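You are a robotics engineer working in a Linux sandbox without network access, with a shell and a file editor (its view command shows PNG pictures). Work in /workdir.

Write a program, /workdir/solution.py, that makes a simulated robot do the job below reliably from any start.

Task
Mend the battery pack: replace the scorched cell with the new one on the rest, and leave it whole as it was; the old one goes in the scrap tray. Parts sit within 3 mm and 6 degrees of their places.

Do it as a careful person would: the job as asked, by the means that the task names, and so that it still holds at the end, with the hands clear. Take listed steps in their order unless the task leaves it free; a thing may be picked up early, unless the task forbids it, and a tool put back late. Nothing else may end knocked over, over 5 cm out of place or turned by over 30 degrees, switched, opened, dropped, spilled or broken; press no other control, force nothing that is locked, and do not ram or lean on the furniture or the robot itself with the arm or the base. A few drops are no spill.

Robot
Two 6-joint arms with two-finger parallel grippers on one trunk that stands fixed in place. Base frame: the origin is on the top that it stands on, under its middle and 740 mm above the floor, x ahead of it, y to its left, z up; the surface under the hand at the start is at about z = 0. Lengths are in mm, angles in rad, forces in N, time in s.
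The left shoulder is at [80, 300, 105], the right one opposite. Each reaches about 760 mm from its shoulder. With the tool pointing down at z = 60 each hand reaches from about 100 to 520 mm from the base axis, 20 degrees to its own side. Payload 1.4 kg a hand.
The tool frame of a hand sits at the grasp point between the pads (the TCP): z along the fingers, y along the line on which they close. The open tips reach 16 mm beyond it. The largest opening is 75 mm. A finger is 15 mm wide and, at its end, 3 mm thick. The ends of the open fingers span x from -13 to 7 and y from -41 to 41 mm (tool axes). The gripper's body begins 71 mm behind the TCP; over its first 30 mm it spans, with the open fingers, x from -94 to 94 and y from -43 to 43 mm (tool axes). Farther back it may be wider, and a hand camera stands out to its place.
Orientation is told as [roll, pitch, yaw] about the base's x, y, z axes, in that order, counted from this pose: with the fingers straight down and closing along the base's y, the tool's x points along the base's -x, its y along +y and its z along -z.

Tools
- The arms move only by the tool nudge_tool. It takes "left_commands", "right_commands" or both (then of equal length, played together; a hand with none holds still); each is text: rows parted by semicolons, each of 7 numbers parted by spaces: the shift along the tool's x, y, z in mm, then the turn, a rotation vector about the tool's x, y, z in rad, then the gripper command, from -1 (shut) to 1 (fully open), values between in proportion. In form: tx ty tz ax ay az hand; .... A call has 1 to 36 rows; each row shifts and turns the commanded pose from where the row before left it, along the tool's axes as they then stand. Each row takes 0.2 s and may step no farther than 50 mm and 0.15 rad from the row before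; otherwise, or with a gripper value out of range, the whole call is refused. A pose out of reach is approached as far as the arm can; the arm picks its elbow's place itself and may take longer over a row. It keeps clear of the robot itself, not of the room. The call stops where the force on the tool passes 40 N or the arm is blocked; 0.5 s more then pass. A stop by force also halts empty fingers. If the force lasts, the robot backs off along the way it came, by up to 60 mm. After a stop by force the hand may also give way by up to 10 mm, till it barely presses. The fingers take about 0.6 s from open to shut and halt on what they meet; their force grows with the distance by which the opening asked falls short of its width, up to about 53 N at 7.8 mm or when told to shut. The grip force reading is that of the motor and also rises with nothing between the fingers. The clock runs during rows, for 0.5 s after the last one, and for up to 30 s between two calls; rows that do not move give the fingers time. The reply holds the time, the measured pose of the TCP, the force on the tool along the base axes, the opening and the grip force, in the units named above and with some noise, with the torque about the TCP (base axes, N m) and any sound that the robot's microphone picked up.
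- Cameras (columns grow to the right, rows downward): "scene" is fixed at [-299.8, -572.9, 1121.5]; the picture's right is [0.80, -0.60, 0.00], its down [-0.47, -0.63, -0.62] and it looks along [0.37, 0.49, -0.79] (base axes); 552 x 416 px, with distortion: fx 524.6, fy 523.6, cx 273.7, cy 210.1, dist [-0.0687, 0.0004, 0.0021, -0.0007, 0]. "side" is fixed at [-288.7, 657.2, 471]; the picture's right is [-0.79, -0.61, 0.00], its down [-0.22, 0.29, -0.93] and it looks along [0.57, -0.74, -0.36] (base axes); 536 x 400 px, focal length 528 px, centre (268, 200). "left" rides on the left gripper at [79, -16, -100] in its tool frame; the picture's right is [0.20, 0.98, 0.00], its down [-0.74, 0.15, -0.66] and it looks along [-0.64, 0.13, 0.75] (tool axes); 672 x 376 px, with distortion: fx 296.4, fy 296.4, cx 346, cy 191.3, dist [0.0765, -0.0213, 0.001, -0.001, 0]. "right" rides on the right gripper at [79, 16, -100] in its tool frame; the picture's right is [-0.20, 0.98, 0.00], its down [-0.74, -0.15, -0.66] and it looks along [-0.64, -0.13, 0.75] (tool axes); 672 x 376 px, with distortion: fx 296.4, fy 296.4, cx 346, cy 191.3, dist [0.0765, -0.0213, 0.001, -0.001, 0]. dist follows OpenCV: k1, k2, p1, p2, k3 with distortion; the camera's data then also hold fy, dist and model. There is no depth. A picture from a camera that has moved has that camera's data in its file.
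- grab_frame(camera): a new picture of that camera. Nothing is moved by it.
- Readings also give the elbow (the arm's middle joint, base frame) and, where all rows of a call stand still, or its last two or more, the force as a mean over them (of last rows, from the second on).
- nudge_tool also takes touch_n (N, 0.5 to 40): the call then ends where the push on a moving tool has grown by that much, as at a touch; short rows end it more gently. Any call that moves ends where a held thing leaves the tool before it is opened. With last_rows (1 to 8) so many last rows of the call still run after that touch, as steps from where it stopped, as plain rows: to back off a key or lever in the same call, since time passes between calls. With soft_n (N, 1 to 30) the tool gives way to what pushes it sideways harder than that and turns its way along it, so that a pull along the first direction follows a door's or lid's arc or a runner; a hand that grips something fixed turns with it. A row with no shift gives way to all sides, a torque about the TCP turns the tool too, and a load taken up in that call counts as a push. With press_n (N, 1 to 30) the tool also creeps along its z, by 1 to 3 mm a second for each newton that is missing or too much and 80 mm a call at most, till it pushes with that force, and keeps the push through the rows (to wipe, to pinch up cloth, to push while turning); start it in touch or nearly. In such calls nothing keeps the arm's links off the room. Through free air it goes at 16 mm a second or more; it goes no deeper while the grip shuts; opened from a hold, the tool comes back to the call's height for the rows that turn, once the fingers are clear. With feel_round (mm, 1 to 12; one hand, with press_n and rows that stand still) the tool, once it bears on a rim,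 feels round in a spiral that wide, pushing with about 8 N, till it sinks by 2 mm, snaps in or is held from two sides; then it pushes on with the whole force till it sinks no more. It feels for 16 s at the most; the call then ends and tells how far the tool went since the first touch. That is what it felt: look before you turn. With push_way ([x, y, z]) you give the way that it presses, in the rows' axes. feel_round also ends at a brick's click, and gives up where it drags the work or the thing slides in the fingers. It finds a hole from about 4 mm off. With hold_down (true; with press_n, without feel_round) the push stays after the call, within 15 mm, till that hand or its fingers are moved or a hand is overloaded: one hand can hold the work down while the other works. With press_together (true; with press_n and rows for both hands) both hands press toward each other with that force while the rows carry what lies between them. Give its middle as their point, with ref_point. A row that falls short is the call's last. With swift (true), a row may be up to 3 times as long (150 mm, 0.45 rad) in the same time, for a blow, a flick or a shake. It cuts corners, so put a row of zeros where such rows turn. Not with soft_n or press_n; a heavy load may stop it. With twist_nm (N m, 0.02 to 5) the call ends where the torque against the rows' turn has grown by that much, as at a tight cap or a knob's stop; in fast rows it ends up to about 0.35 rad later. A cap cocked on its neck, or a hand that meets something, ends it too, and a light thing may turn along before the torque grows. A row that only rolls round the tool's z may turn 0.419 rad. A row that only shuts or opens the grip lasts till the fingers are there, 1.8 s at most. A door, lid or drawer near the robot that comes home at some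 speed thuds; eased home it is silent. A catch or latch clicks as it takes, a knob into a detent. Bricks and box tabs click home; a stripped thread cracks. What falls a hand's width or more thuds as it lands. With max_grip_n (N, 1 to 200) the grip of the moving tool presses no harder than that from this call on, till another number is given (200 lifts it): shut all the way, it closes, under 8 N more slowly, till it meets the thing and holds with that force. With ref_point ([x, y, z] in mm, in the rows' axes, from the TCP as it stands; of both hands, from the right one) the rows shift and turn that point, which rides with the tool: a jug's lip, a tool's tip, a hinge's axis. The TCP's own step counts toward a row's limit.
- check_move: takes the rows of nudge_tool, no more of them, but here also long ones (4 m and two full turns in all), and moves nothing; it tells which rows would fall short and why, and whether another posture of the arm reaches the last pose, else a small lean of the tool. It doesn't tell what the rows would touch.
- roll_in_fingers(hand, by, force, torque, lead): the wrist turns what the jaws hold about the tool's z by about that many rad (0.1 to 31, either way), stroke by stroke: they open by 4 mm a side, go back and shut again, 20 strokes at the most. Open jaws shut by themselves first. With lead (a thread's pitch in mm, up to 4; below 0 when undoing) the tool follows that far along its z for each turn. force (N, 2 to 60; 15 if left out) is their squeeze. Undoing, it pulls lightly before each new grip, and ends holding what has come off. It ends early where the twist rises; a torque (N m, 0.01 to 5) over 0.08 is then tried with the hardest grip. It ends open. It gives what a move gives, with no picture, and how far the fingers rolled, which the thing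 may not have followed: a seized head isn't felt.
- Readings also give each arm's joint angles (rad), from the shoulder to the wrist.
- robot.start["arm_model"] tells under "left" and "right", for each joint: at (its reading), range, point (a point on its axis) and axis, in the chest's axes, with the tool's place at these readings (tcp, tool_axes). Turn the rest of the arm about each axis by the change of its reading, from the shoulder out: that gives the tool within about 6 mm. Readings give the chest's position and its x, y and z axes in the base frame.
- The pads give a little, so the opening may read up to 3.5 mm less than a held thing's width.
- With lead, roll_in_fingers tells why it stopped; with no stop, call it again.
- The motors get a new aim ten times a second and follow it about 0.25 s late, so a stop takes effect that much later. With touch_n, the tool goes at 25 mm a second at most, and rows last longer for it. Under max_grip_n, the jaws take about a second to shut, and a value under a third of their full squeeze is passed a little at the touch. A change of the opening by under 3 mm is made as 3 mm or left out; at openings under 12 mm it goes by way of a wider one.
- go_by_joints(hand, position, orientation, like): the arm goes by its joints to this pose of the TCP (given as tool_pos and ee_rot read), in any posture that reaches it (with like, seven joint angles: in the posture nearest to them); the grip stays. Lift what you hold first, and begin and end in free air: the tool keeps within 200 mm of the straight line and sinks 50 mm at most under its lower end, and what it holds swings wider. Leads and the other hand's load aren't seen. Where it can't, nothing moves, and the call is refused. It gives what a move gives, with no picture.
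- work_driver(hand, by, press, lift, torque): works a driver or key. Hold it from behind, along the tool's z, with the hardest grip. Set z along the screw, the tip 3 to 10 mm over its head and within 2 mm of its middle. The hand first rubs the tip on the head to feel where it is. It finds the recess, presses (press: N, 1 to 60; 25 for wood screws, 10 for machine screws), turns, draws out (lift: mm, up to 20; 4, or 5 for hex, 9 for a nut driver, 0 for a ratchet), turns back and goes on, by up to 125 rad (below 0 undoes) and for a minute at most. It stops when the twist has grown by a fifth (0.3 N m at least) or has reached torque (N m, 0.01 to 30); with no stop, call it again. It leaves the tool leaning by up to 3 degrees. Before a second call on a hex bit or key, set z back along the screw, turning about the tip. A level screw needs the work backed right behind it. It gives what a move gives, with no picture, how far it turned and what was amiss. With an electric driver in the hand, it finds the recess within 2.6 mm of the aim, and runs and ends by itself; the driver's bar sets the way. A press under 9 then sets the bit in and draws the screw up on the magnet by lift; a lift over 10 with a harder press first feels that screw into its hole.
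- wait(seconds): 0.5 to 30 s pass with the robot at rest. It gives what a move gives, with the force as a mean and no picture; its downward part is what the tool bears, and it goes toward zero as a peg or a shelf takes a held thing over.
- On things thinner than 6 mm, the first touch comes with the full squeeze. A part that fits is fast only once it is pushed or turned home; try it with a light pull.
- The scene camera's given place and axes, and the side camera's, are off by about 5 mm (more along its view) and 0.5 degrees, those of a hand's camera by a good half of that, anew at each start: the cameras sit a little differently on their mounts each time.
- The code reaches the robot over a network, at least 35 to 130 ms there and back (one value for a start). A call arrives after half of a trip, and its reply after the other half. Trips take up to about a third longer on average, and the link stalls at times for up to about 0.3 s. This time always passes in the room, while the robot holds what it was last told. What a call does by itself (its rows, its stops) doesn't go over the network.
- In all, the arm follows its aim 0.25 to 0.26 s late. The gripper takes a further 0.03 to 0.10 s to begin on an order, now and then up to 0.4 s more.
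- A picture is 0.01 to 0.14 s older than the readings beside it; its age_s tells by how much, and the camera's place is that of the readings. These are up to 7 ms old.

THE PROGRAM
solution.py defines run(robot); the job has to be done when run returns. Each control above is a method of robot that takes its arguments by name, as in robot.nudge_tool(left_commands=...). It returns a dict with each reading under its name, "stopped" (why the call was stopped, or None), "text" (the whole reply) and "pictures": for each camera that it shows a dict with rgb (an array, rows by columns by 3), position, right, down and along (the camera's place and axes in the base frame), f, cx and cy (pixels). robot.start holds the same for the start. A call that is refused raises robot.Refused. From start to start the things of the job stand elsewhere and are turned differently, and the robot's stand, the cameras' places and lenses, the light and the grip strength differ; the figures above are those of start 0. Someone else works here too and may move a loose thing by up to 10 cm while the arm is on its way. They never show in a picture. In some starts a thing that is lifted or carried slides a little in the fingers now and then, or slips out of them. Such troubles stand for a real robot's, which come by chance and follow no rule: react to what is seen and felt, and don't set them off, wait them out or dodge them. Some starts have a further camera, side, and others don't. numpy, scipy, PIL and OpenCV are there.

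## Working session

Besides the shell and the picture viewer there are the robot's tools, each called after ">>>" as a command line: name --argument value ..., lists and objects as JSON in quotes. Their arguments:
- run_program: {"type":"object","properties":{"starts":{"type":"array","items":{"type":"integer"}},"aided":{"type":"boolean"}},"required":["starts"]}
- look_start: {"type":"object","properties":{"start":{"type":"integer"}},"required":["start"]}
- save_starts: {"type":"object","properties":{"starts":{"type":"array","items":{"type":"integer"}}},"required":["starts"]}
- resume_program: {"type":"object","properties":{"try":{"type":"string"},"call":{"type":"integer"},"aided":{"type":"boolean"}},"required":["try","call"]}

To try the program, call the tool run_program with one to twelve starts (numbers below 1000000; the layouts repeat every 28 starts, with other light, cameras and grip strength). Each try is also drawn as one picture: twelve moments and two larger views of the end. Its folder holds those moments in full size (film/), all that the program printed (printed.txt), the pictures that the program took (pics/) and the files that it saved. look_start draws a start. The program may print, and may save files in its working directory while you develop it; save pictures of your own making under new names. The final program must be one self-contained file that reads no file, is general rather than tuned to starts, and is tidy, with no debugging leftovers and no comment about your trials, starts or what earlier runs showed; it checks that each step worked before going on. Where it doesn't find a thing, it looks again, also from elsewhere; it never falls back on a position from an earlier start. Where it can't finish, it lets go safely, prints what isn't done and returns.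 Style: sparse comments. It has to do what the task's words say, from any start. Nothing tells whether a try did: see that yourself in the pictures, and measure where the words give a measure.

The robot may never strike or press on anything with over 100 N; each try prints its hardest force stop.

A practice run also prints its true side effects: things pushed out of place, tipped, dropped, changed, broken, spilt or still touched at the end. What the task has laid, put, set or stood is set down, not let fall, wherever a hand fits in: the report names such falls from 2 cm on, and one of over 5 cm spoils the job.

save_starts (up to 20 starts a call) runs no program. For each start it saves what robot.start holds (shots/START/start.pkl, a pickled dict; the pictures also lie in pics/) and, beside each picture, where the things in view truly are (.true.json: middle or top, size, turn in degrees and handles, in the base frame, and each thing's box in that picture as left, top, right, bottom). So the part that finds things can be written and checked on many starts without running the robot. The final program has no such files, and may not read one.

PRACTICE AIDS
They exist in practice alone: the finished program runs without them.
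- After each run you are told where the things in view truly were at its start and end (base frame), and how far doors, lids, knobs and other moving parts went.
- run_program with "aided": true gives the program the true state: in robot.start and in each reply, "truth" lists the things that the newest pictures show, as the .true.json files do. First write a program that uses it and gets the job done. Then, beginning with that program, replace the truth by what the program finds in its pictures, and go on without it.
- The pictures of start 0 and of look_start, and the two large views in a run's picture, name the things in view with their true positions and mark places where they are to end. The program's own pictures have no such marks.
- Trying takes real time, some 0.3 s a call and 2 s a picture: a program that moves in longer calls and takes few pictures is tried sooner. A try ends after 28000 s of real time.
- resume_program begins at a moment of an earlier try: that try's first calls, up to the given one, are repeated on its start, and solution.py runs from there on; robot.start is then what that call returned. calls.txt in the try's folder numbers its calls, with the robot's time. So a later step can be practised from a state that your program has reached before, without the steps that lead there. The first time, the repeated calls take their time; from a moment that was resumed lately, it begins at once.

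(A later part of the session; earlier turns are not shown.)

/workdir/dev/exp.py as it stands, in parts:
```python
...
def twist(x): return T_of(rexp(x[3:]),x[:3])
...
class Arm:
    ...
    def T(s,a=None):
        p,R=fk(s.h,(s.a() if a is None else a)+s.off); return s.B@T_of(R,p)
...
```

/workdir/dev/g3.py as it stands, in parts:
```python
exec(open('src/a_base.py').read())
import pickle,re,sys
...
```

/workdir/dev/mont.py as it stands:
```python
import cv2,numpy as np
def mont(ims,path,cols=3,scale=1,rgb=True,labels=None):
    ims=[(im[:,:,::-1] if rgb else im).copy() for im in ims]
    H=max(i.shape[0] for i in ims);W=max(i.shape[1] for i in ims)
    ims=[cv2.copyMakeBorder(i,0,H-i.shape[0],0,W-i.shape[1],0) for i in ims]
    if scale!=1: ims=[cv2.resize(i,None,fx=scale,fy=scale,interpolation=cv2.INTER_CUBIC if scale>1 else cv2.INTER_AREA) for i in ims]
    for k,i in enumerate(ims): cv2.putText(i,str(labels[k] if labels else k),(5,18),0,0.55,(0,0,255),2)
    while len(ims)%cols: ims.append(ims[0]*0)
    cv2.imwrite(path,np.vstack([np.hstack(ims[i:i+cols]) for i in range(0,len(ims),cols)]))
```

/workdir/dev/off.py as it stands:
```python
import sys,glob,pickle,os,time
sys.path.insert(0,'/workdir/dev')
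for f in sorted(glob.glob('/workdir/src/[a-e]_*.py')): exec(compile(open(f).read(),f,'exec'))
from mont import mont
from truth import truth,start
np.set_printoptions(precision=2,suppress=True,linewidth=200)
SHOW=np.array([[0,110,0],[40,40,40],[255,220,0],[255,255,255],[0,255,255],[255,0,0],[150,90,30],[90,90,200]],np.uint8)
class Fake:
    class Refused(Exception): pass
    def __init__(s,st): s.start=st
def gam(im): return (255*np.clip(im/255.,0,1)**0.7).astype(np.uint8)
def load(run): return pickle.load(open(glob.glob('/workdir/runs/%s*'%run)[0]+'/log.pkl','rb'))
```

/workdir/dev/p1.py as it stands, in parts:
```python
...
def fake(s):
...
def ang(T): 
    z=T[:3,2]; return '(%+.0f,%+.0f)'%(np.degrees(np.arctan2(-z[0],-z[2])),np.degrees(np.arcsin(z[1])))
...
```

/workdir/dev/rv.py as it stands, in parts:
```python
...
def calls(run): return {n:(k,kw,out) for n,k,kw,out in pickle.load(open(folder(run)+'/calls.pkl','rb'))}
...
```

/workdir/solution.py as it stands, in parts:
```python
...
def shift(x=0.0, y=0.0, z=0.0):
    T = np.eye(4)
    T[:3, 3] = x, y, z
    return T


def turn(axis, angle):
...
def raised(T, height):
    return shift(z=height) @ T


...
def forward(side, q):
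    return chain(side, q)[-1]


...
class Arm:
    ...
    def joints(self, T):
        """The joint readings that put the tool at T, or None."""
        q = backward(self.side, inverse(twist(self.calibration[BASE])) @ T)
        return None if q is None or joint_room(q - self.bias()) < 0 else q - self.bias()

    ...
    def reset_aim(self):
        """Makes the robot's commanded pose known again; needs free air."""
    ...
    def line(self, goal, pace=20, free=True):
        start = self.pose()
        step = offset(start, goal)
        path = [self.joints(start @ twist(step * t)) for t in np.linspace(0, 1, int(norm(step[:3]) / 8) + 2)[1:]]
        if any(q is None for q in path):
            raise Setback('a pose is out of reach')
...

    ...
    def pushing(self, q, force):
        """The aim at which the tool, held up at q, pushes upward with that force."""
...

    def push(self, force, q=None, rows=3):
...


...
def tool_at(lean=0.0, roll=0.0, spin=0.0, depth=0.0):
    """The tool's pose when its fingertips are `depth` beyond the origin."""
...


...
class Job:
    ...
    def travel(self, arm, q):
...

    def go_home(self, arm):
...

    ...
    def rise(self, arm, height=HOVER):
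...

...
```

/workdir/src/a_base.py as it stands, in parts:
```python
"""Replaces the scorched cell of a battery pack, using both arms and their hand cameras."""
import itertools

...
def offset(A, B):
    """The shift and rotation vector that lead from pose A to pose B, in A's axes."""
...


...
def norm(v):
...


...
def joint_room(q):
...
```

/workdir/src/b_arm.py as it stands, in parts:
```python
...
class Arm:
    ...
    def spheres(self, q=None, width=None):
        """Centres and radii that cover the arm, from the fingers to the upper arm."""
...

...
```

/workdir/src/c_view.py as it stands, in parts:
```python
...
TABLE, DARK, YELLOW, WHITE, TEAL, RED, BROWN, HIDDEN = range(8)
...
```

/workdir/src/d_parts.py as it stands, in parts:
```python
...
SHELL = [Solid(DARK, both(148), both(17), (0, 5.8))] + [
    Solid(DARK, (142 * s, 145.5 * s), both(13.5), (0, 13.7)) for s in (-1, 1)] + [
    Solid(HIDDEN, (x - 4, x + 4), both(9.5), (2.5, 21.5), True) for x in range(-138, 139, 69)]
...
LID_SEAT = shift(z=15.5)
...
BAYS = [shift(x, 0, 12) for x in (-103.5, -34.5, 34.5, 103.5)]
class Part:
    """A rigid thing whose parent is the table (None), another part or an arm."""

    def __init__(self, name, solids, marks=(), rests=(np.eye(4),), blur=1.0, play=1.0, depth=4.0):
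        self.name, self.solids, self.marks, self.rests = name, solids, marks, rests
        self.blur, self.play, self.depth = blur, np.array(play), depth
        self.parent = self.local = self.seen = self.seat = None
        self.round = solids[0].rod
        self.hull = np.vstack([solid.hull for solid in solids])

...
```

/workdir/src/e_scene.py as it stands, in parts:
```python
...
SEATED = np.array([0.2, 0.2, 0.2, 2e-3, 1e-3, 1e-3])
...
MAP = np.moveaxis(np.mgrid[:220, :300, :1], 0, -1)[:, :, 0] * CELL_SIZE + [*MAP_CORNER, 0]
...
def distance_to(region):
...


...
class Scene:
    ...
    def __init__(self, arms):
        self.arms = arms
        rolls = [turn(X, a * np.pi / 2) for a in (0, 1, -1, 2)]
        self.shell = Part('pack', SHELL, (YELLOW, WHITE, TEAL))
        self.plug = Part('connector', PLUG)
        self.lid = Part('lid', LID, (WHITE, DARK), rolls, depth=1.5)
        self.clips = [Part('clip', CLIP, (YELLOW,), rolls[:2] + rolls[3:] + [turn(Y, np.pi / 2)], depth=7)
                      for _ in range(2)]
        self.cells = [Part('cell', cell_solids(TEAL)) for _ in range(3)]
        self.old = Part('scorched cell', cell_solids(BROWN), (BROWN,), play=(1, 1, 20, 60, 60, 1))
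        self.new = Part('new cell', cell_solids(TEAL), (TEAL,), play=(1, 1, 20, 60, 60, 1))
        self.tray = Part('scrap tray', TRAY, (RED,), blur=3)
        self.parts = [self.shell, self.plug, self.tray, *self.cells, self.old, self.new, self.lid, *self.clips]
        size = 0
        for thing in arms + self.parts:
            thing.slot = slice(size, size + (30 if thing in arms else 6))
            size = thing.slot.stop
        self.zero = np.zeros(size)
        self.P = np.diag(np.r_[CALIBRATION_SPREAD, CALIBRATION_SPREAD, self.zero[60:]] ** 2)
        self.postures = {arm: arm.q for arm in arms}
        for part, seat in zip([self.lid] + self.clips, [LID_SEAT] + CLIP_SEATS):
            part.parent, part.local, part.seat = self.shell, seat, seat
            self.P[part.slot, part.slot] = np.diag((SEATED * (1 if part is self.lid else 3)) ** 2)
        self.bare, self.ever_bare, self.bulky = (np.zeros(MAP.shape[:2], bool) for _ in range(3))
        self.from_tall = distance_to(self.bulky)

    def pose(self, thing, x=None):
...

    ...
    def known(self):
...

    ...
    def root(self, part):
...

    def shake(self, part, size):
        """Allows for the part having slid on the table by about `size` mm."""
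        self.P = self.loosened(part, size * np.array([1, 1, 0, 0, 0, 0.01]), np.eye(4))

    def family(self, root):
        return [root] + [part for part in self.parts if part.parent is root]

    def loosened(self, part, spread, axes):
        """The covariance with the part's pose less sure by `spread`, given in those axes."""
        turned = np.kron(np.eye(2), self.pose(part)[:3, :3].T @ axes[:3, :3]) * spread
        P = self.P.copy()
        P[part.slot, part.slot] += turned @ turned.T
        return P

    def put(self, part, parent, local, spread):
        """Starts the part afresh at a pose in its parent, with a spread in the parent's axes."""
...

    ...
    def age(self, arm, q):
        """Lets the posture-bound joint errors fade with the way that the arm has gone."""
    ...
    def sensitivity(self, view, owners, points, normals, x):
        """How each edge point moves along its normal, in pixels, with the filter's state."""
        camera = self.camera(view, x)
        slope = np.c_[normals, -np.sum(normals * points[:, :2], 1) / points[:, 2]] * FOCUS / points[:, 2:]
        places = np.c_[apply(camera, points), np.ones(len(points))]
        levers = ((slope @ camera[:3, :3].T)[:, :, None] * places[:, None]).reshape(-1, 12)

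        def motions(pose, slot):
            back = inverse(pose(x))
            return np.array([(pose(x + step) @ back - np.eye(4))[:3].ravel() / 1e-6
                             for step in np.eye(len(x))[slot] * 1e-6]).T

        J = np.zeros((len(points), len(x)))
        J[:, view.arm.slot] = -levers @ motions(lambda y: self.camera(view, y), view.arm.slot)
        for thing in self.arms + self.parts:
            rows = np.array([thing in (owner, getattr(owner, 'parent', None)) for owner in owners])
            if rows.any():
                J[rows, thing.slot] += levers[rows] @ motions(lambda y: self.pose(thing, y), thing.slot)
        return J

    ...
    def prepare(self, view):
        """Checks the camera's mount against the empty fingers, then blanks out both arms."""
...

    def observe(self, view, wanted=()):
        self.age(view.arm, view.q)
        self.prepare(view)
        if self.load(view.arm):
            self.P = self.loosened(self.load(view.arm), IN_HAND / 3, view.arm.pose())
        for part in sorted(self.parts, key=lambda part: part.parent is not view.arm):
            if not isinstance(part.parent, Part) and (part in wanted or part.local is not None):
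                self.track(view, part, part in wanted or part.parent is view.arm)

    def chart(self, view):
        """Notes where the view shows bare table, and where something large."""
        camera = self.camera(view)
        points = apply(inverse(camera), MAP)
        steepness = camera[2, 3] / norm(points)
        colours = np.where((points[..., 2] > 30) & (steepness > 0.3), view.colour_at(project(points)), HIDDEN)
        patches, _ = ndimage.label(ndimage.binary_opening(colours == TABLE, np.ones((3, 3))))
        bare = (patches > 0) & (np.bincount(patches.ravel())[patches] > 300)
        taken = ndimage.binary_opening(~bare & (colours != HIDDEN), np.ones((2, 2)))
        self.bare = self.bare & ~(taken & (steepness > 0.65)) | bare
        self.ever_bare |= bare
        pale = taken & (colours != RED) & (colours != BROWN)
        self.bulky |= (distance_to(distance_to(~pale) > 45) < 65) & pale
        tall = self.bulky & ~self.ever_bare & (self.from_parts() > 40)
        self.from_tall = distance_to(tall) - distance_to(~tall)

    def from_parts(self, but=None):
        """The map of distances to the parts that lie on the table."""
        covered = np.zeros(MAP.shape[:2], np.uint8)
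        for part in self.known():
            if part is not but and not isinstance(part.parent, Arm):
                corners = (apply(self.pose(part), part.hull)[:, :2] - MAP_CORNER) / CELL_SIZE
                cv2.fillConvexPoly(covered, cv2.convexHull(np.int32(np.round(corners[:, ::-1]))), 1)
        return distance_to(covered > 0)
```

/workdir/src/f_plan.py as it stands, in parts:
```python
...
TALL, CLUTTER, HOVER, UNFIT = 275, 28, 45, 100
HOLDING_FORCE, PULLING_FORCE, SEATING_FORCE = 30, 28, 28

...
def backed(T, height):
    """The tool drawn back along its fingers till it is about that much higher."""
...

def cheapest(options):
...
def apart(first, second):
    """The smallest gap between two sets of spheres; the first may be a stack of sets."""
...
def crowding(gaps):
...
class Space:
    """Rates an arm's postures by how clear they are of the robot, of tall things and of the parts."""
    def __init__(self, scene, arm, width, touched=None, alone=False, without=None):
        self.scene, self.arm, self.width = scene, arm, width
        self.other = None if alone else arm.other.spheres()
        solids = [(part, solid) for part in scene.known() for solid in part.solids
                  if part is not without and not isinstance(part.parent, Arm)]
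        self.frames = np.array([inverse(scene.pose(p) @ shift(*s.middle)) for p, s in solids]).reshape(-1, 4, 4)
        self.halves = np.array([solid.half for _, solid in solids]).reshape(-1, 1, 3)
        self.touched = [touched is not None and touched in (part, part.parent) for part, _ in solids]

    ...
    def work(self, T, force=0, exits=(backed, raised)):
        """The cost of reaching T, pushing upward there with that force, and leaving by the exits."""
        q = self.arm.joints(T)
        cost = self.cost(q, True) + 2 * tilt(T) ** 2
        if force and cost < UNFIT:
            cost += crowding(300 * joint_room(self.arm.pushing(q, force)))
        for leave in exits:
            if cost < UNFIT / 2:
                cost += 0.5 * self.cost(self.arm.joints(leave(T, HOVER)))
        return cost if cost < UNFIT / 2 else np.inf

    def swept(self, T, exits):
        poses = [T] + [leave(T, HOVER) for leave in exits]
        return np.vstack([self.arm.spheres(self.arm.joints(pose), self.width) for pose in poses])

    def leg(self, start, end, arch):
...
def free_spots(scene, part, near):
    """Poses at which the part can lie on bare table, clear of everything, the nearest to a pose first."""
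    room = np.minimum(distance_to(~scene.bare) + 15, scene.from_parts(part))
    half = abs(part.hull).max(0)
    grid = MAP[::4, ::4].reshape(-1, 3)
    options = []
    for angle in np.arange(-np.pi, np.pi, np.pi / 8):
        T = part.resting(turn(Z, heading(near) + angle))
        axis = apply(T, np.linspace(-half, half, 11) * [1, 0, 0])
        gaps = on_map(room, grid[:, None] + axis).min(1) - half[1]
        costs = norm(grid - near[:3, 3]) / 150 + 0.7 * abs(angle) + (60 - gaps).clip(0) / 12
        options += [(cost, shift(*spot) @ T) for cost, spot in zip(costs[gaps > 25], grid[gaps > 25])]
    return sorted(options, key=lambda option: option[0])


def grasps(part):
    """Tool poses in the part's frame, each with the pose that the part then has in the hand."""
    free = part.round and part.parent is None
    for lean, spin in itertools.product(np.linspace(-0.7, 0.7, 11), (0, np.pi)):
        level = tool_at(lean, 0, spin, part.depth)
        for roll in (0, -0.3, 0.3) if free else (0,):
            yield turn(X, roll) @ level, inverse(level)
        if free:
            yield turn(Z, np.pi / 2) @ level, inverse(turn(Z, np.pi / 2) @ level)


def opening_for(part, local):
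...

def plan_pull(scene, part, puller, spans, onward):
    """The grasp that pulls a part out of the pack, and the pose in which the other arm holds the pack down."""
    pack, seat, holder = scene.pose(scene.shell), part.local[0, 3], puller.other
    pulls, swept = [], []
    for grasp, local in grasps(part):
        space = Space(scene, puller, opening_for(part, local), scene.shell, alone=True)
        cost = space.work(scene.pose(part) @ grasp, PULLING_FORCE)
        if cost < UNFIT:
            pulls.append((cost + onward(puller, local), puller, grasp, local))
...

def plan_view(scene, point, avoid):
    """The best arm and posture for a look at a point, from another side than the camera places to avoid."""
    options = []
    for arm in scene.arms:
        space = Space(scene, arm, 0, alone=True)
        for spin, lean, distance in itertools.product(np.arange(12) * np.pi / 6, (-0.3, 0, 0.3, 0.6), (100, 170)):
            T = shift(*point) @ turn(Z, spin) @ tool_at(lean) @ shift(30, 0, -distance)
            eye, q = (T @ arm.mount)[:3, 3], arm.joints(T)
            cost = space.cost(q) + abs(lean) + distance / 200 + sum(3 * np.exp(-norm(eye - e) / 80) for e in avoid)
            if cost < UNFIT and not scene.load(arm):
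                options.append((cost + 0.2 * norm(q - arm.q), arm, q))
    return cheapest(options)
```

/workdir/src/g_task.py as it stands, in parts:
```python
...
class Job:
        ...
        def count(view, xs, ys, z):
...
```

View /workdir/v/a.png

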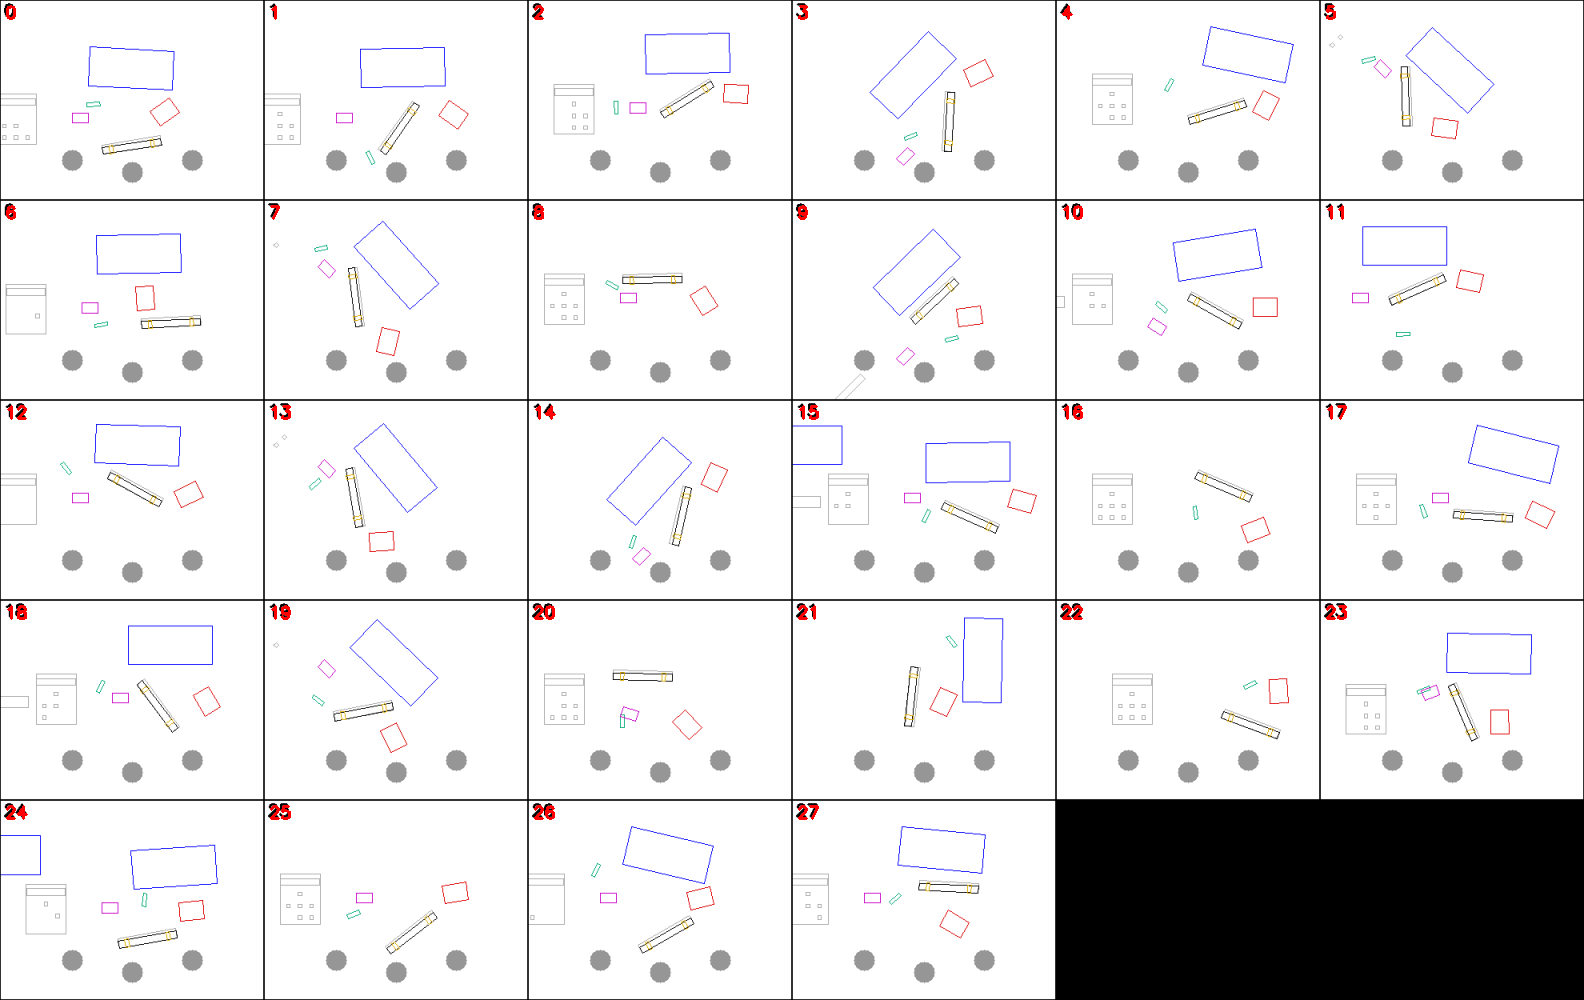

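```bash
cd /workdir; grep -n -A3 "blocked" runs/027_start1/notes.txt | head -20; python3 - <<'E'
exec(open('/workdir/dev/rv.py').read().split("if __name__")[0])
C=calls('027')
for n,(k,kw,o) in C.items():
    if o.get('stopped'):
        nm='left' if 'left_commands' in kw else 'right'
        rows=np.array([[float(v) for v in r.split()] for r in kw[nm+'_commands'].split(';')]); T=np.eye(4)
        print(n,o['stopped'][:60],'dt',o['t']-[C[m][2]['t'] for m in range(n) if m in C and 't' in C[m][2]][-1],len(rows)); print(o['text'][:420])
        for r in rows: T=T@twist(r[:6]); e=offset(np.eye(4),T); print('   %.0f %.2f'%(norm(e[:3]),norm(e[3:])),end='')
        print()
E
cat dev/exp.py | head -80
```

```text
13: 36 100.8   ! nudge_tool stopped in row 11 (left hand): the arm was blocked (hand on something outside); the commanded pose is now the measured one None 
14- 36 100.8 SETBACK the left hand was held up
15- 36 100.8 recover
16- 38 103.6 STEP take off a clip
--
26: 49 132.1   ! nudge_tool stopped in row 11 (left hand): the arm was blocked; the commanded pose is now the measured one None 
27- 49 132.1 SETBACK the left hand was held up
28- 49 132.1 recover
29- 51 135.3 STEP take off a clip
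36 stopped in row 11 (left hand): the arm was blocked (hand on  dt 3.299999999999997 11
t: 100.8
left_tool_pos: [229.3, -35.5, 42.7]
left_ee_rot: [0.693, 0.234, -2.815]
left_force: [0.7, 2.5, 4.7]
left_wrist_torque: [0.12, 0.01, -0.02]
left_gripper_width: 0.0
left_grasp_force: 45.3
left_joint angles: [1.318, 0.0, 0.0, 2.471, -0.026, 1.796, -1.665]
left_elbow: [65.0, 280.9, 369.1]
right_tool_pos: [239.5, -279.9, 434.8]
right_ee_rot: [0.03, -1.114, 0.075]
right_force: [0.4, -0.3, 0.5]
right_wrist_torque: 
   22 0.07   43 0.15   65 0.22   86 0.29   107 0.37   128 0.44   148 0.52   168 0.59   188 0.66   208 0.74   208 0.74
49 stopped in row 11 (left hand): the arm was blocked; the comm dt 3.299999999999983 11
t: 132.1
left_tool_pos: [269.2, -48.4, 48.9]
left_ee_rot: [-1.065, 0.169, 0.213]
left_force: [-1.1, 1.3, 4.8]
left_wrist_torque: [0.02, 0.08, -0.03]
left_gripper_width: 0.0
left_grasp_force: 45.7
left_joint angles: [0.693, 0.25, 0.0, 2.447, -0.482, 0.922, 1.337]
left_elbow: [126.1, 245.8, 361.0]
right_tool_pos: [239.7, -279.5, 434.6]
right_ee_rot: [0.03, -1.113, 0.078]
right_force: [0.4, -2.7, 0.4]
right_wrist_torque
   19 0.07   39 0.14   58 0.21   78 0.27   97 0.34   117 0.41   137 0.48   156 0.55   175 0.62   194 0.69   194 0.69
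def T_of(R,p):
    T=np.eye(4);T[:3,:3]=R;T[:3,3]=p;return T
def inv(T): return T_of(T[:3,:3].T,-T[:3,:3].T@T[:3,3])
def app(T,P): return np.asarray(P)@T[:3,:3].T+T[:3,3]
def twist(x): return T_of(rexp(x[3:]),x[:3])
def flat(x,y,yaw,z=0): return T_of(rz(yaw),[x,y,z])
np.set_printoptions(precision=1,suppress=True,linewidth=200)
CAL={'right':(np.radians([0.6,0.71,-0.54,-2.96,0.25,1.13]),np.r_[-8.55,-2.61,-1.29,np.radians([.63,-1.39,-.7])]),
     'left':(np.radians([-0.21,0.47,-0.24,2.63,2.6,5.96]),np.r_[7.8,-5.8,-3.4,np.radians([-.06,-.23,-.66])])}
DB=np.array([7,22,19,18,21,14])*1e-3; CE=np.array([0,-5,0,-2,0,0])*1e-3
LOG=[]
class Arm:
    def __init__(s,robot,h):
        s.robot=robot;s.h=h;s.r=robot.start;s.c=pose(s.r,h);s.g=np.clip(s.r[h+'_gripper_width']/37.5-1,-1,1)
        Bc=flat(217,-20,0); s.B=Bc@twist(CAL[h][1])@inv(Bc); s.off=CAL[h][0]
    def a(s): return (ik(s.h,*pose(s.r,s.h))+canon(s.h,s.r[s.h+'_joint angles']))/2
    def T(s,a=None):
        p,R=fk(s.h,(s.a() if a is None else a)+s.off); return s.B@T_of(R,p)
    def ik(s,T):
        T=inv(s.B)@T; return ik(s.h,T[:3,3],T[:3,:3])-s.off
    def send(s,As,still=1,tag='',**kw):
        rows=[]
        for a in As:
            p1,R1=fk(s.h,a); rows+=rows_to(*s.c,p1,R1,s.g); s.c=p1,R1
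        s.r=s.robot.nudge_tool(**{s.h+'_commands':txt(rows+[[0]*6+[s.g]]*still)},**kw)
        s.show(tag)
    def show(s,tag):
        r=s.r;h=s.h;LOG.append(dict(h=h,r=r,cmd=s.c,g=s.g,tag=tag))
        if tag or r['stopped'] or 'out of reach' in r['text']: print(len(LOG),h,tag,'t',r['t'],r['stopped'],'tcp',s.T()[:3,3],'cmd-read',s.c[0]-pose(r,h)[0],'F',r[h+'_force'],'w',r[h+'_gripper_width'],r[h+'_grasp_force'],[l for l in r['text'].split('\n') if not l.startswith(('left_','right_','chest','t:')) and 'joints allow' not in l])
    def grip(s,w,tag='grip',**kw):
        s.g=np.clip(w/37.5-1,-1,1); s.send([],4,tag,**kw)
    def goto(s,T,tol=1.0,n=8,step=25,tag='goto'):
        at=s.ik(T); T0=s.T(); a=s.a()
        k=max(1,int(np.ceil(max(np.linalg.norm(T[:3,3]-T0[:3,3])/step,np.linalg.norm(rlog(T0[:3,:3].T@T[:3,:3]))/.1))))
        rv=rlog(T0[:3,:3].T@T[:3,:3]); As=[]
        for i in range(1,k+1):
            b=s.ik(T_of(T0[:3,:3]@rexp(rv*i/k),T0[:3,3]+(T[:3,3]-T0[:3,3])*i/k)); As.append(b+CE+DB*np.clip((b-a)/.003,-1,1)*.85); a=b
        s.send(As)
        extra=np.zeros(6)
        for it in range(n):
            e=at-s.a(); d=s.T()[:3,3]-T[:3,3]
            if np.linalg.norm(d)<tol and abs(e).max()<.012: break
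            mv=abs(e)>np.array([2,2,2,3,3,4])*1e-3; a=s.a()
            s.send([np.where(mv,at+np.sign(e)*(DB*.85+extra),a)+CE])
            e2=at-s.a(); extra=np.where(mv&(np.sign(e2)==np.sign(e))&(abs(e2)>.5*abs(e)),extra+.003,0)
        s.show(tag+' it%d'%it if n else tag)
    def shift(s,d,n=1,tag='shift',**kw):
        p,R=s.c; s.send([ik(s.h,p+np.array(d)*i/n,R) for i in range(1,n+1)],2,tag,**kw)
    def pic(s,cam=None,tag=''):
        cam=cam or s.h
        g=s.robot.grab_frame(camera=cam);LOG.append(dict(pic=g['pictures'][cam],cam=cam,tag=tag,r=s.r,truth=g.get('truth')))
        if g.get('truth'): print('   truth',[(t['name'],t['centre'],t['yaw'],t.get('tilt'),t.get('foot_top_z')) for t in g['truth'] if 'centre' in t and any(w in t['name'] for w in('cell','clip','batt'))])
def tool(p,yaw,pitch=0,roll=0): return T_of(rpy2R([roll,pitch,yaw]),p)
def look(p,yaw,pitch,d): 
    T=tool(p,yaw,pitch); return T@T_of(np.eye(3),[-5,0,-d])
def save(): pickle.dump(LOG,open('log.pkl','wb'))
K=np.array([80,80,80,10,10,10.])
def push(s,F,a=None,n=4,tag='push',**kw):
    a=s.a() if a is None else a
    J=fk(s.h,a,True)[4]; d=J[:3].T@np.array(F)/1000/K
    c0=ik(s.h,*s.c); c1=a+CE+d+DB*np.clip(d/.02,-1,1)*.5
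    s.send([c0+(c1-c0)*i/n for i in range(1,n+1)],2,'%s %s da %s'%(tag,F,np.round((s.a()-a)*1000)),**kw)
Arm.push=push

def lean(P,x,z,yaw,ang,tip=0): return P@T_of(ry(ang)@rpy2R([0,0,yaw]),[x,0,z])@T_of(np.eye(3),[0,0,-tip])
def resume(run,arms,t=1e9):
    log=pickle.load(open('/workdir/runs/%s/log.pkl'%run,'rb'))
    for A in arms:
        for e in log:
            if e.get('h')==A.h and e['r']['t']<=t+.01: A.c=e['cmd']; A.g=e.get('g',A.g)
        LOG.append(dict(h=A.h,r=A.r,cmd=A.c,g=A.g,tag=''))
def near(h,p,yaw,pitch,D,roll=0):
    s=-SIDE[h]; o=np.array([79,16*s,-100])+D*np.array([-.37,-.076*s,.926])
    return tool(p,yaw,pitch,roll)@T_of(np.eye(3),-o)
```

```bash
cd /workdir; cat src/[a-g]_*.py > solution.py; cat >> solution.py <<'E'

def run(robot):
    np.set_printoptions(precision=2, suppress=True, linewidth=200)
    J = Job(robot); a = J.arms[0]
    J.go_home(a.other); J.go_home(a)
    for lean in (-0.6, 0.45, 0.8):
        T = shift(230, 40, 0) @ turn(Z, np.pi / 2) @ tool_at(lean)
        if a.joints(T) is None: T = shift(230, 40, 0) @ turn(Z, -np.pi / 2) @ tool_at(-lean)
        if a.joints(T) is None: print('no', lean); continue
        J.travel(a, a.joints(raised(T, 60))); a.line(raised(T, -15), 6, free=False); q = a.q
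        try:
            for f in range(12, 44, 4):
                aim = a.pushing(q, -f); e = offset(forward(1, a.q), forward(1, aim)); print(lean, f, '%.0f %.2f' % (norm(e[:3]), norm(e[3:])), end=' | ')
                a.push(-f, q, 1)
            a.push(0, q)
        except Setback as s: print('STOP', s)
        print(robot.wait(seconds=0.5)['left_force'])
        J.rise(a, 60); a.reset_aim()
E

```

```text
(no output)
```

>>> run_program --starts '[16]' --aided true

```text
start 16: the program crashed; ended at 36 s after 20 calls; force stops 2, the hardest at 44 N; side effects: none; picture: runs/028_start16/film.png
truly, at the start (base frame, mm): battery shell middle [430.0, -180.0, 8.0], turned -113.0 degrees; cell middle [296.0, -38.0, 9.0], turned 8.0 degrees; battery lid middle [424.0, -178.0, 15.0], turned -113.0 degrees; lid clip middle [466.0, -82.0, 15.0], turned -113.0 degrees; lid clip middle [383.0, -273.0, 15.0], turned -113.0 degrees; scrap tray top [211.0, -339.0, 4.0], turned 111.0 degrees; orange keycap middle [331.0, 322.0, 12.0], turned -90.0 degrees; thumb nut middle [390.0, 380.0, 12.0], turned 0.0 degrees; switch plate middle [450.0, 380.0, 16.0], turned -90.0 degrees; keycap board middle [365.0, 380.0, 7.0], turned -90.0 degrees; purple keycap middle [331.0, 380.0, 12.0], turned -90.0 degrees; red keycap middle [273.0, 322.0, 12.0], turned -90.0 degrees; blue keycap middle [273.0, 380.0, 12.0], turned -90.0 degrees; green keycap middle [331.0, 438.0, 12.0], turned -90.0 degrees; yellow keycap middle [273.0, 438.0, 12.0], turned -90.0 degrees; scrap tray middle [211.0, -339.0, 14.0], turned 111.0 degrees
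truly, at the end (base frame, mm): battery shell middle [430.0, -180.0, 8.0], turned -113.0 degrees; cell middle [296.0, -38.0, 9.0], turned 8.0 degrees; battery lid middle [424.0, -178.0, 15.0], turned -113.0 degrees; lid clip middle [466.0, -82.0, 15.0], turned -113.0 degrees; lid clip middle [383.0, -273.0, 15.0], turned -113.0 degrees; scrap tray top [211.0, -339.0, 4.0], turned 111.0 degrees; rest middle [370.0, 60.0, 7.0], turned -90.0 degrees; red keycap middle [273.0, 322.0, 12.0], turned -90.0 degrees; orange keycap middle [331.0, 322.0, 12.0], turned -90.0 degrees; blue keycap middle [273.0, 380.0, 12.0], turned -90.0 degrees; purple keycap middle [331.0, 380.0, 12.0], turned -90.0 degrees; keycap board middle [365.0, 380.0, 7.0], turned -90.0 degrees; thumb nut middle [390.0, 380.0, 12.0], turned 0.0 degrees; yellow keycap middle [273.0, 438.0, 12.0], turned -90.0 degrees; switch plate middle [450.0, 380.0, 16.0], turned -90.0 degrees; scrap tray middle [211.0, -339.0, 14.0], turned 111.0 degrees
no -0.6
0.45 12 50 0.17 | 0.45 16 62 0.22 | 0.45 20 74 0.26 | 0.45 24 83 0.30 | 0.45 28 93 0.34 | 0.45 32 106 0.38 | 0.45 36 117 0.43 | 0.45 40 129 0.47 | STOP the left hand was held up
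[-0.7, -1.5, 2.4]
Traceback (most recent call last):
  File "solution.py", line 1558, in run
    J.travel(a, a.joints(raised(T, 60))); a.line(raised(T, -15), 6, free=False); q = a.q
                                          ~~~~~~^^^^^^^^^^^^^^^^^^^^^^^^^^^^^^^
  File "solution.py", line 264, in line
    self.follow(path, pace, free)
    ~~~~~~~~~~~^^^^^^^^^^^^^^^^^^
  File "solution.py", line 252, in follow
    self.send(stops + self.leading(ways))
    ~~~~~~~~~^^^^^^^^^^^^^^^^^^^^^^^^^^^^
  File "solution.py", line 212, in send
    raise Setback('the %s hand %s' % (self.name, 'lost its load' if lost else 'was held up'))
<run_path>.Setback: the left hand was held up
```

```bash
cd /workdir; tail -8 runs/028_start16/calls.txt | cut -c1-260
```

```text
13 24.6 s nudge_tool
14 25.6 s nudge_tool
15 26.4 s nudge_tool
16 27.5 s wait
17 29.8 s nudge_tool
18 30.6 s go_by_joints
19 32.4 s nudge_tool
20 36.2 s nudge_tool
```

View /workdir/runs/028_start16/film.png

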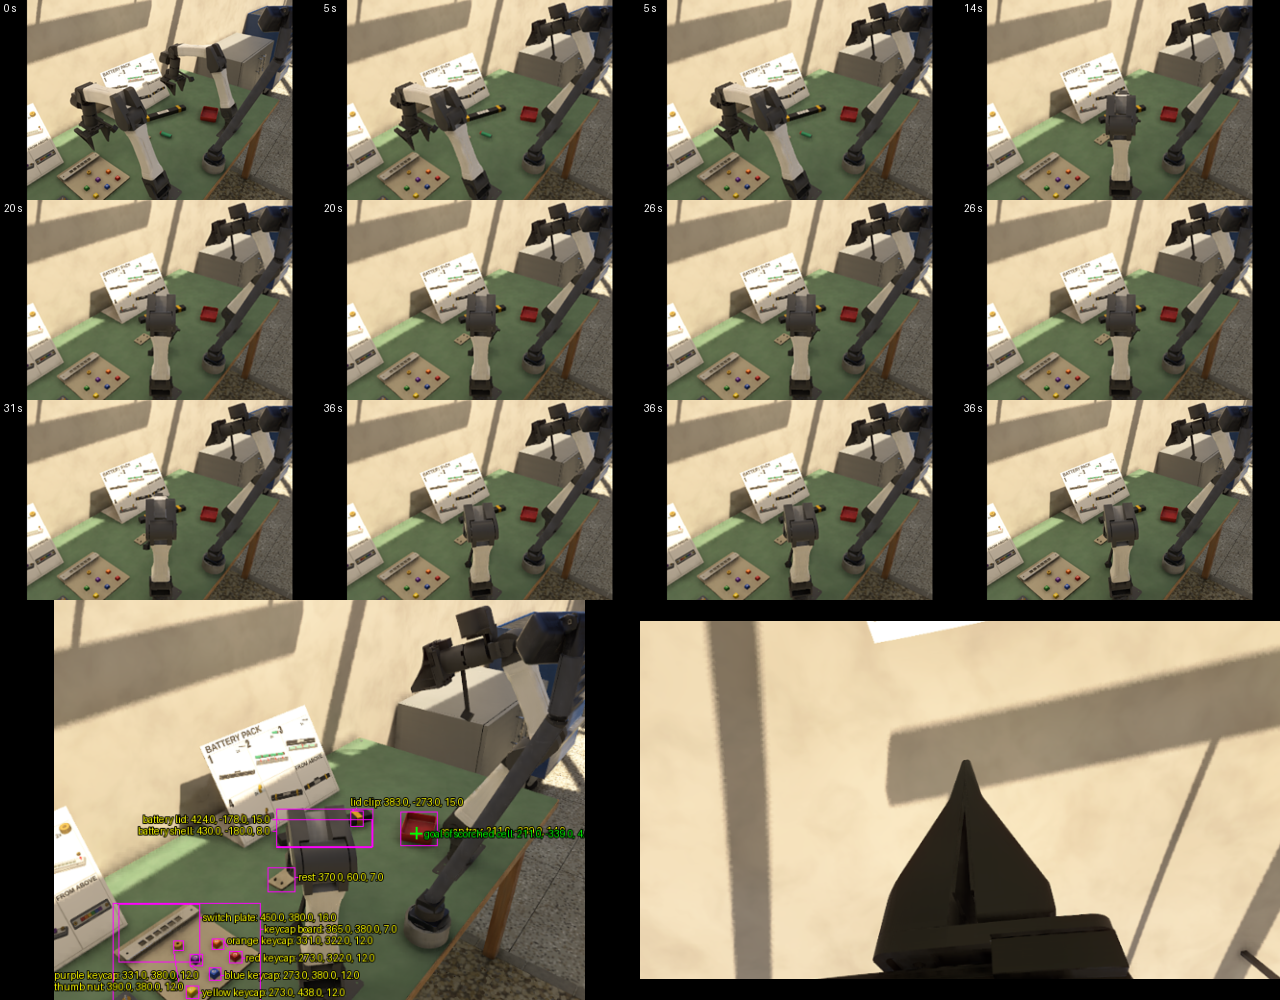

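```bash
cd /workdir; cp -r src dev/src_bak1; python3 - <<'E'
import re
def sub(f,a,b,n=1):
    s=open(f).read(); assert s.count(a)>=1,(f,a); open(f,'w').write(s.replace(a,b) if n==0 else s.replace(a,b,n))
e='src/e_scene.py'
sub(e,"self.shell = Part('pack', SHELL, (YELLOW, WHITE, TEAL))","self.shell = Part('pack', SHELL, (YELLOW, WHITE, TEAL), depth=1.5, handle=LID_SEAT)")
sub(e,"""    def shake(self""","""    def carrier(self, part):
        return self.root(part).parent

    def shake(self""")
sub(e,"""            rows = np.array([thing in (owner, getattr(owner, 'parent', None)) for owner in owners])
""","""            moved = [part for part in self.parts if thing in (part, part.parent, self.carrier(part))] + [thing]
            rows = np.array([owner in moved for owner in owners])
""")
sub(e,"""    def observe(self, view, wanted=()):
        self.age(view.arm, view.q)
        self.prepare(view)
""","""    def observe(self, view, wanted=()):
        \"\"\"Takes in a picture that has just been taken.\"\"\"
        self.age(view.arm, view.q)
        self.prepare(view)
""")
sub(e,"(self.from_parts() > 40)","(self.distances(self.known()) > 40)")
sub(e,'''    def from_parts(self, but=None):
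        """The map of distances to the parts that lie on the table."""
        covered = np.zeros(MAP.shape[:2], np.uint8)
        for part in self.known():
            if part is not but and not isinstance(part.parent, Arm):
''','''    def distances(self, parts):
        """The map of distances to those of the parts that are not carried."""
        covered = np.zeros(MAP.shape[:2], np.uint8)
        for part in parts:
            if not self.carrier(part):
''')
sub(e,"""    def family(self, root):
        return [root] + [part for part in self.parts if part.parent is root]
""","""    def family(self, root):
        return [root] + [part for part in self.parts if part.parent is root]

    @contextlib.contextmanager
    def supposing(self, part, pose):
        before, part.parent, part.local = (part.parent, part.local), None, pose
        yield
        part.parent, part.local = before
""")
sub('src/a_base.py',"import itertools","import contextlib\nimport itertools")
d='src/d_parts.py'
sub(d,"play=1.0, depth=4.0):","play=1.0, depth=4.0,\n                 handle=np.eye(4)):")
sub(d,"self.blur, self.play, self.depth = blur, np.array(play), depth","self.blur, self.play, self.depth, self.handle = blur, np.array(play), depth, handle")
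f='src/f_plan.py'
sub(f,"if part is not without and not isinstance(part.parent, Arm)]","if without not in (part, scene.root(part)) and not scene.carrier(part)]")
sub(f,"""            cost += crowding(300 * joint_room(self.arm.pushing(q, force)))
""","""            aim = self.arm.pushing(q, force)
            lag = offset(T, self.arm.pose(aim))
            cost += crowding([300 * joint_room(aim), LONGEST_LAG - max(norm(lag[:3]), 270 * norm(lag[3:]))]).sum()
""")
sub(f,"""    def swept(self, T, exits):
        poses = [T] + [leave(T, HOVER) for leave in exits]
        return np.vstack([self.arm.spheres(self.arm.joints(pose), self.width) for pose in poses])
""","""    def swept(self, T, recoil=0):
        \"\"\"The room that the arm takes at T, on its way there, and when a pull of that force comes free.\"\"\"
        postures = [self.arm.joints(pose) for pose in (T, backed(T, HOVER))]
        postures += [self.arm.pushing(postures[0], recoil), self.arm.joints(raised(T, HOVER))] * (recoil > 0)
        return np.vstack([self.arm.spheres(q, self.width) for q in postures])
""")
sub(f,"HOLDING_FORCE, PULLING_FORCE, SEATING_FORCE = 30, 28, 28","HOLDING_FORCE, PULLING_FORCE, SEATING_FORCE, LONGEST_LAG = 31, 26, 28, 140")
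sub(f,"""    room = np.minimum(distance_to(~scene.bare) + 15, scene.from_parts(part))
""","""    own = scene.family(part)
    others = [other for other in scene.known() if other not in own]
    room = np.minimum(distance_to(~scene.bare & (scene.distances(own) > 15)) + 15, scene.distances(others))
""")
sub(f,"        level = tool_at(lean, 0, spin, part.depth)","        level = part.handle @ tool_at(lean, 0, spin, part.depth)")
s=open(f).read(); i=s.index('def plan_pull'); j=s.index('def plan_view')
s=s[:i]+'''def plan_pull(scene, part, handles, onward=lambda arm, local: 0):
    """The arm and grasp that pull a part out of the pack, and where the other arm grips the pack to hold it down."""
    options, seat = [], part.local[0, 3]
    for puller in scene.arms:
        space, pulls, swept = Space(scene, puller, 0, scene.shell, alone=True), [], []
        for grasp, local in grasps(part):
            space.width = opening_for(part, local)
            cost = space.work(scene.pose(part) @ grasp, PULLING_FORCE)
            if cost < UNFIT:
                pulls.append((cost + onward(puller, local), puller, grasp, local))
                swept.append(space.swept(scene.pose(part) @ grasp, 0.7 * PULLING_FORCE))
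        space = Space(scene, puller.other, 0, scene.shell, alone=True)
        for handle, x in handles if pulls else ():
            place = handle.local[0, 3] + x * handle.local[0, 0]
            leverage = (148 + np.sign(seat - place) * seat) / (148 + np.sign(seat - place) * place)
            for hold, local in grasps(handle) if leverage < 2.2 else ():
                space.width, T = opening_for(handle, local), scene.pose(handle) @ shift(x) @ hold
                cost = space.work(T, -HOLDING_FORCE, [backed]) + 7 * (leverage - 1)
                if cost < UNFIT:
                    near = crowding(apart(np.array(swept), space.swept(T)))
                    options += [(cost + pull[0] + 1.5 * n, *pull[1:], handle, shift(x) @ hold)
                                for pull, n in zip(pulls, near)]
    return cheapest(options)


def lid_handles(scene):
    return [(scene.lid, x) for x in range(-48, 49, 12)]


'''+s[j:]
open(f,'w').write(s)
E
cat > dev/p3.py <<'E'
exec(open('/workdir/dev/p1.py').read().split("if __name__")[0])
S=fake(16); S.tray.local=S.new.local=None; S.from_tall[:]=1000
def one(T):
    S.shell.local=T; out=[]; tot=0
    for c in S.clips:
        r=plan_pull(S,c,lid_handles(S)); tot=max(tot,r[0])
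        if r[0]<UNFIT: out.append('%.1f %s%s d%.0f%s'%(r[0],r[1].name[0],ang(r[2]),abs((r[5]@shift(-2,0,16))[0,3]-c.local[0,3]),ang(r[5])))
    return tot,out
t=time.time()
for x in (130,180,230,280,330,380): print(x,one(shift(x)@turn(Z,-np.pi/2)))
print(time.time()-t)
for h in (-90,-67,-45,-22):
    print('heading',h)
    for x in (150,220,290,360): print(x,' '.join('%5.1f'%min(one(shift(x,y)@turn(Z,np.radians(h)))[0],99) for y in (-200,-100,0,100,200)))
E
timeout 550 python3 dev/p3.py
```

```text
130 (np.float64(183.84757847798687), [])
180 (np.float64(8.303708278675641), ['8.3 l(-40,+0) d103(+24,+0)', '8.3 r(+40,+0) d103(-24,+0)'])
230 (np.float64(7.715878579445857), ['7.7 l(-40,+0) d103(+24,+0)', '7.7 r(+40,+0) d103(-24,+0)'])
280 (np.float64(7.29302596342701), ['7.3 l(-32,+0) d91(+24,+0)', '7.3 r(+32,+0) d91(-24,+0)'])
330 (np.float64(7.251185500684797), ['7.3 l(-40,+0) d91(+24,+0)', '7.3 r(+40,+0) d91(-24,+0)'])
380 (np.float64(7.3420626040309775), ['7.3 l(-40,+0) d91(+24,+0)', '7.3 r(+40,+0) d91(-24,+0)'])
5.225663900375366
heading -90
150  99.0  99.0  10.5  99.0  99.0
220   9.6   8.0   7.8   8.0   9.6
290  99.0   8.0   7.2   8.0  99.0
360  99.0   8.1   7.3   8.1  99.0
heading -67
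150  99.0  99.0  10.1  99.0  99.0
220  10.3   8.2   8.9  99.0  99.0
290  99.0   8.5   8.1   7.7  99.0
360  99.0   9.7   8.0   8.5  99.0
heading -45
150  99.0  99.0   8.0  10.1  99.0
220  99.0  99.0   7.5  99.0  99.0
290  99.0  99.0   8.1  10.5  99.0
360  99.0  99.0  10.7  99.0  99.0
heading -22
150  99.0  99.0  99.0   7.1  99.0
220  99.0  99.0  99.0   9.1  99.0
290  99.0  99.0  99.0  99.0  99.0
360  99.0  99.0  99.0  99.0  99.0
```

```bash
cd /workdir; grep -n "lean(" dev/e*.py | cut -c1-230 | head -24; cat dev/sph.py; ls v | head -40
```

```text
dev/e1.py:6:        R.goto(lean(P,104,70,0,.35),2)
dev/e1.py:7:        R.goto(lean(P,106,24,0,.35),1.5,step=10,n=3)
dev/e1.py:10:        L.goto(lean(P,0,70,-np.pi/2,-.45,16),3)
dev/e1.py:11:        L.goto(lean(P,30,27,-np.pi/2,-.45,16),2,step=10,n=3)
dev/e11.py:17:        sync(R,lean(P,70,70,0,0))
dev/e11.py:18:        R.goto(lean(P,80,18,0,0),2,n=2,step=10);R.grip(0);R.pic();R.grip(50);R.pic()
dev/e11.py:19:        R.goto(lean(P,80,60,0,0),n=0);R.grip(60)
dev/e11.py:21:        R.goto(lean(C,0,60,0,0),n=0)
dev/e11.py:22:        R.goto(lean(C,0,24,0,0),1.5,n=3,step=10);R.grip(0);R.pic()
dev/e11.py:23:        R.goto(lean(C,0,55,0,0),n=0,step=10)
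dev/e11.py:24:        R.goto(lean(P@flat(0,2,0),104,53,0,0),.6,n=5);R.pic()
dev/e11.py:25:        R.goto(lean(P@flat(0,2,0),104,46,0,0),n=0,step=3)
dev/e12.py:7:            R.goto(lean(P,x-1,40,0,0),.6,n=3,step=5)
dev/e12.py:8:            R.goto(lean(P,x-1,33,0,0),n=0,step=3);print(inv(P)@R.T()[:,3]);R.pic()
dev/e12.py:10:                R.goto(lean(P,x-1,z,0,0),n=0,step=3);print(inv(P)@R.T()[:,3])
dev/e12.py:11:            a=R.ik(lean(P,x-1,26,0,0))
dev/e2.py:13:        R.goto(lean(P,104,70,0,.35),2)
dev/e2.py:14:        R.goto(lean(P,106,24,0,.35),1.5,step=10,n=3)
dev/e2.py:17:        L.goto(lean(P,0,70,-np.pi/2,-.45,16),3)
dev/e2.py:18:        L.goto(lean(P,30,27,-np.pi/2,-.45,16),2,step=10,n=3)
dev/e2.py:23:        L.goto(lean(P,0,90,-np.pi/2,-.45,16),n=0)
dev/e2.py:25:        R.goto(lean(Q,106,60,0,.35),n=0)
dev/e2.py:26:        R.goto(lean(Q,106,22,0,.35),1.5,step=10,n=3)
dev/e2.py:28:        R.goto(lean(Q,116,90,0,.35),n=0,step=10);R.pic()
from kin import *
def hand_spheres(w,s):
    g=w/2
    S=[(x,sg*(g+y),z,r) for sg in (-1,1) for x,y,z,r in [(-3,1,11,7),(-6,3,-1,10),(-13,5,-18,13),(-23,7,-40,18),(-35,9,-62,24)]]
    S+=[(-44,0,-88,50),(-44,0,-128,36),(79,-16*s,-112,30),(30,-8*s,-118,20)]
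    return np.array(S,float)
def spheres(h,a,w):
    p,R,P,A,J=fk(h,a,True);S=hand_spheres(w,SIDE[h]);C=S[:,:3]@R.T+p
    L=[(P[4],40),(P[3],42)]+[(P[3]+(P[2]-P[3])*t,38) for t in (.2,.4,.6,.8)]+[(P[2],48)]+[(P[2]+(P[1]-P[2])*t,38) for t in (.25,.5,.75,1)]
    return np.vstack([np.c_[C,S[:,3]],[np.r_[c,r] for c,r in L]])
a.png
b.png
sc0.png
sc1.png
sc2.png
sc3.png
sc4.png
sc5.png
sc6.png
sd0.png
sd1.png
```

```bash
cd /workdir; cat > dev/p4.py <<'E'
exec(open('/workdir/dev/p1.py').read().split("if __name__")[0])
S=fake(16); S.tray.local=S.new.local=None; S.from_tall[:]=1000
for p in S.clips+[S.lid]: p.local=p.parent=None
for x in (200,260,320,380):
  S.shell.local=shift(x)@turn(Z,-np.pi/2)
  for k in (2,3):
    S.put(S.old,S.shell,BAYS[k],SEATED)
    for c,b in zip(S.cells,[b for i,b in enumerate(BAYS) if i!=k]): S.put(c,S.shell,b,SEATED)
    r=plan_pull(S,S.old,[(c,x) for c in S.cells for x in (-12,-6,0,6,12)])
    print(x,k,'%.1f %s%s d%.0f%s'%(r[0],r[1].name[0],ang(r[2]),abs((r[4].local@r[5]@shift(-2,0,16))[0,3]-S.old.local[0,3]),ang(r[5])) if len(r)>1 else None)
E
python3 dev/p4.py; grep -n "lean(\|push(" dev/e[5-9].py dev/e1[345].py | cut -c1-200 | head -20
```

```text
200 2 175.7 r(+32,+0) d79(-32,+0)
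200 3 9.3 r(+32,+0) d124(-24,+0)
260 2 166.1 r(+32,+0) d79(-32,+0)
260 3 9.1 r(+32,+0) d124(-24,+0)
320 2 162.7 r(+32,+0) d79(-32,+0)
320 3 9.0 r(+32,+0) d124(-24,+0)
380 2 160.6 r(+32,+0) d79(-32,+0)
380 3 9.1 r(+24,+0) d124(-24,+0)
dev/e5.py:6:        R.goto(lean(P@flat(110,-40,0),0,90,np.pi/2,0),n=0)
dev/e6.py:11:        R.goto(lean(P,34.5,70,0,0),2);R.grip(30)
dev/e6.py:12:        R.goto(lean(P,34.5,45,0,0),1,step=10,n=4);R.pic()
dev/e6.py:13:        R.goto(lean(P,34.5,24,0,0),1.5,step=6,n=2)
dev/e6.py:16:        for f in (4,7,10): R.push([0,0,f],a,2)
dev/e7.py:2:    a=A.a(); A.push([0,0,-10],a); A.push([0,0,0],a)
dev/e7.py:6:        R.push([0,0,f],a,2); L.r=R.r
dev/e7.py:13:        R.goto(lean(P,36,32,0,.3,16),1,step=10,n=4)
dev/e7.py:14:        R.goto(lean(P,36,9,0,.3,16),1.5,step=6,n=2)
dev/e7.py:17:        L.goto(lean(P,-60,70,-np.pi/2,-.5,16),3)
dev/e7.py:18:        L.goto(lean(P,-25,24,-np.pi/2,-.5,16),1.5,step=10,n=3)
dev/e7.py:21:        for f in (15,30): L.push([0,0,-f],a)
dev/e7.py:24:        R.goto(lean(P,36,45,0,.3,16),step=10,n=0)
dev/e7.py:26:        L.goto(lean(P,-60,70,-np.pi/2,-.5,16),n=0)
dev/e8.py:14:        L.goto(lean(C,0,70,0,0.2),n=0);L.grip(40);L.pic()
dev/e8.py:15:        L.goto(lean(C,0,35,0,0.2,16),n=3,step=10)
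dev/e8.py:16:        L.goto(lean(C,0,5,0,0.2,16),2,n=2,step=6);L.grip(0);L.pic()
dev/e8.py:17:        L.goto(lean(C,0,70,0,0.2),n=0,step=10);L.pic()
dev/e8.py:18:        L.goto(lean(P,34.5,70,0,0.2),n=0);L.pic()
dev/e8.py:19:        L.goto(lean(P,34.5,30,0,0.2,16),.5,n=6);L.pic()
```

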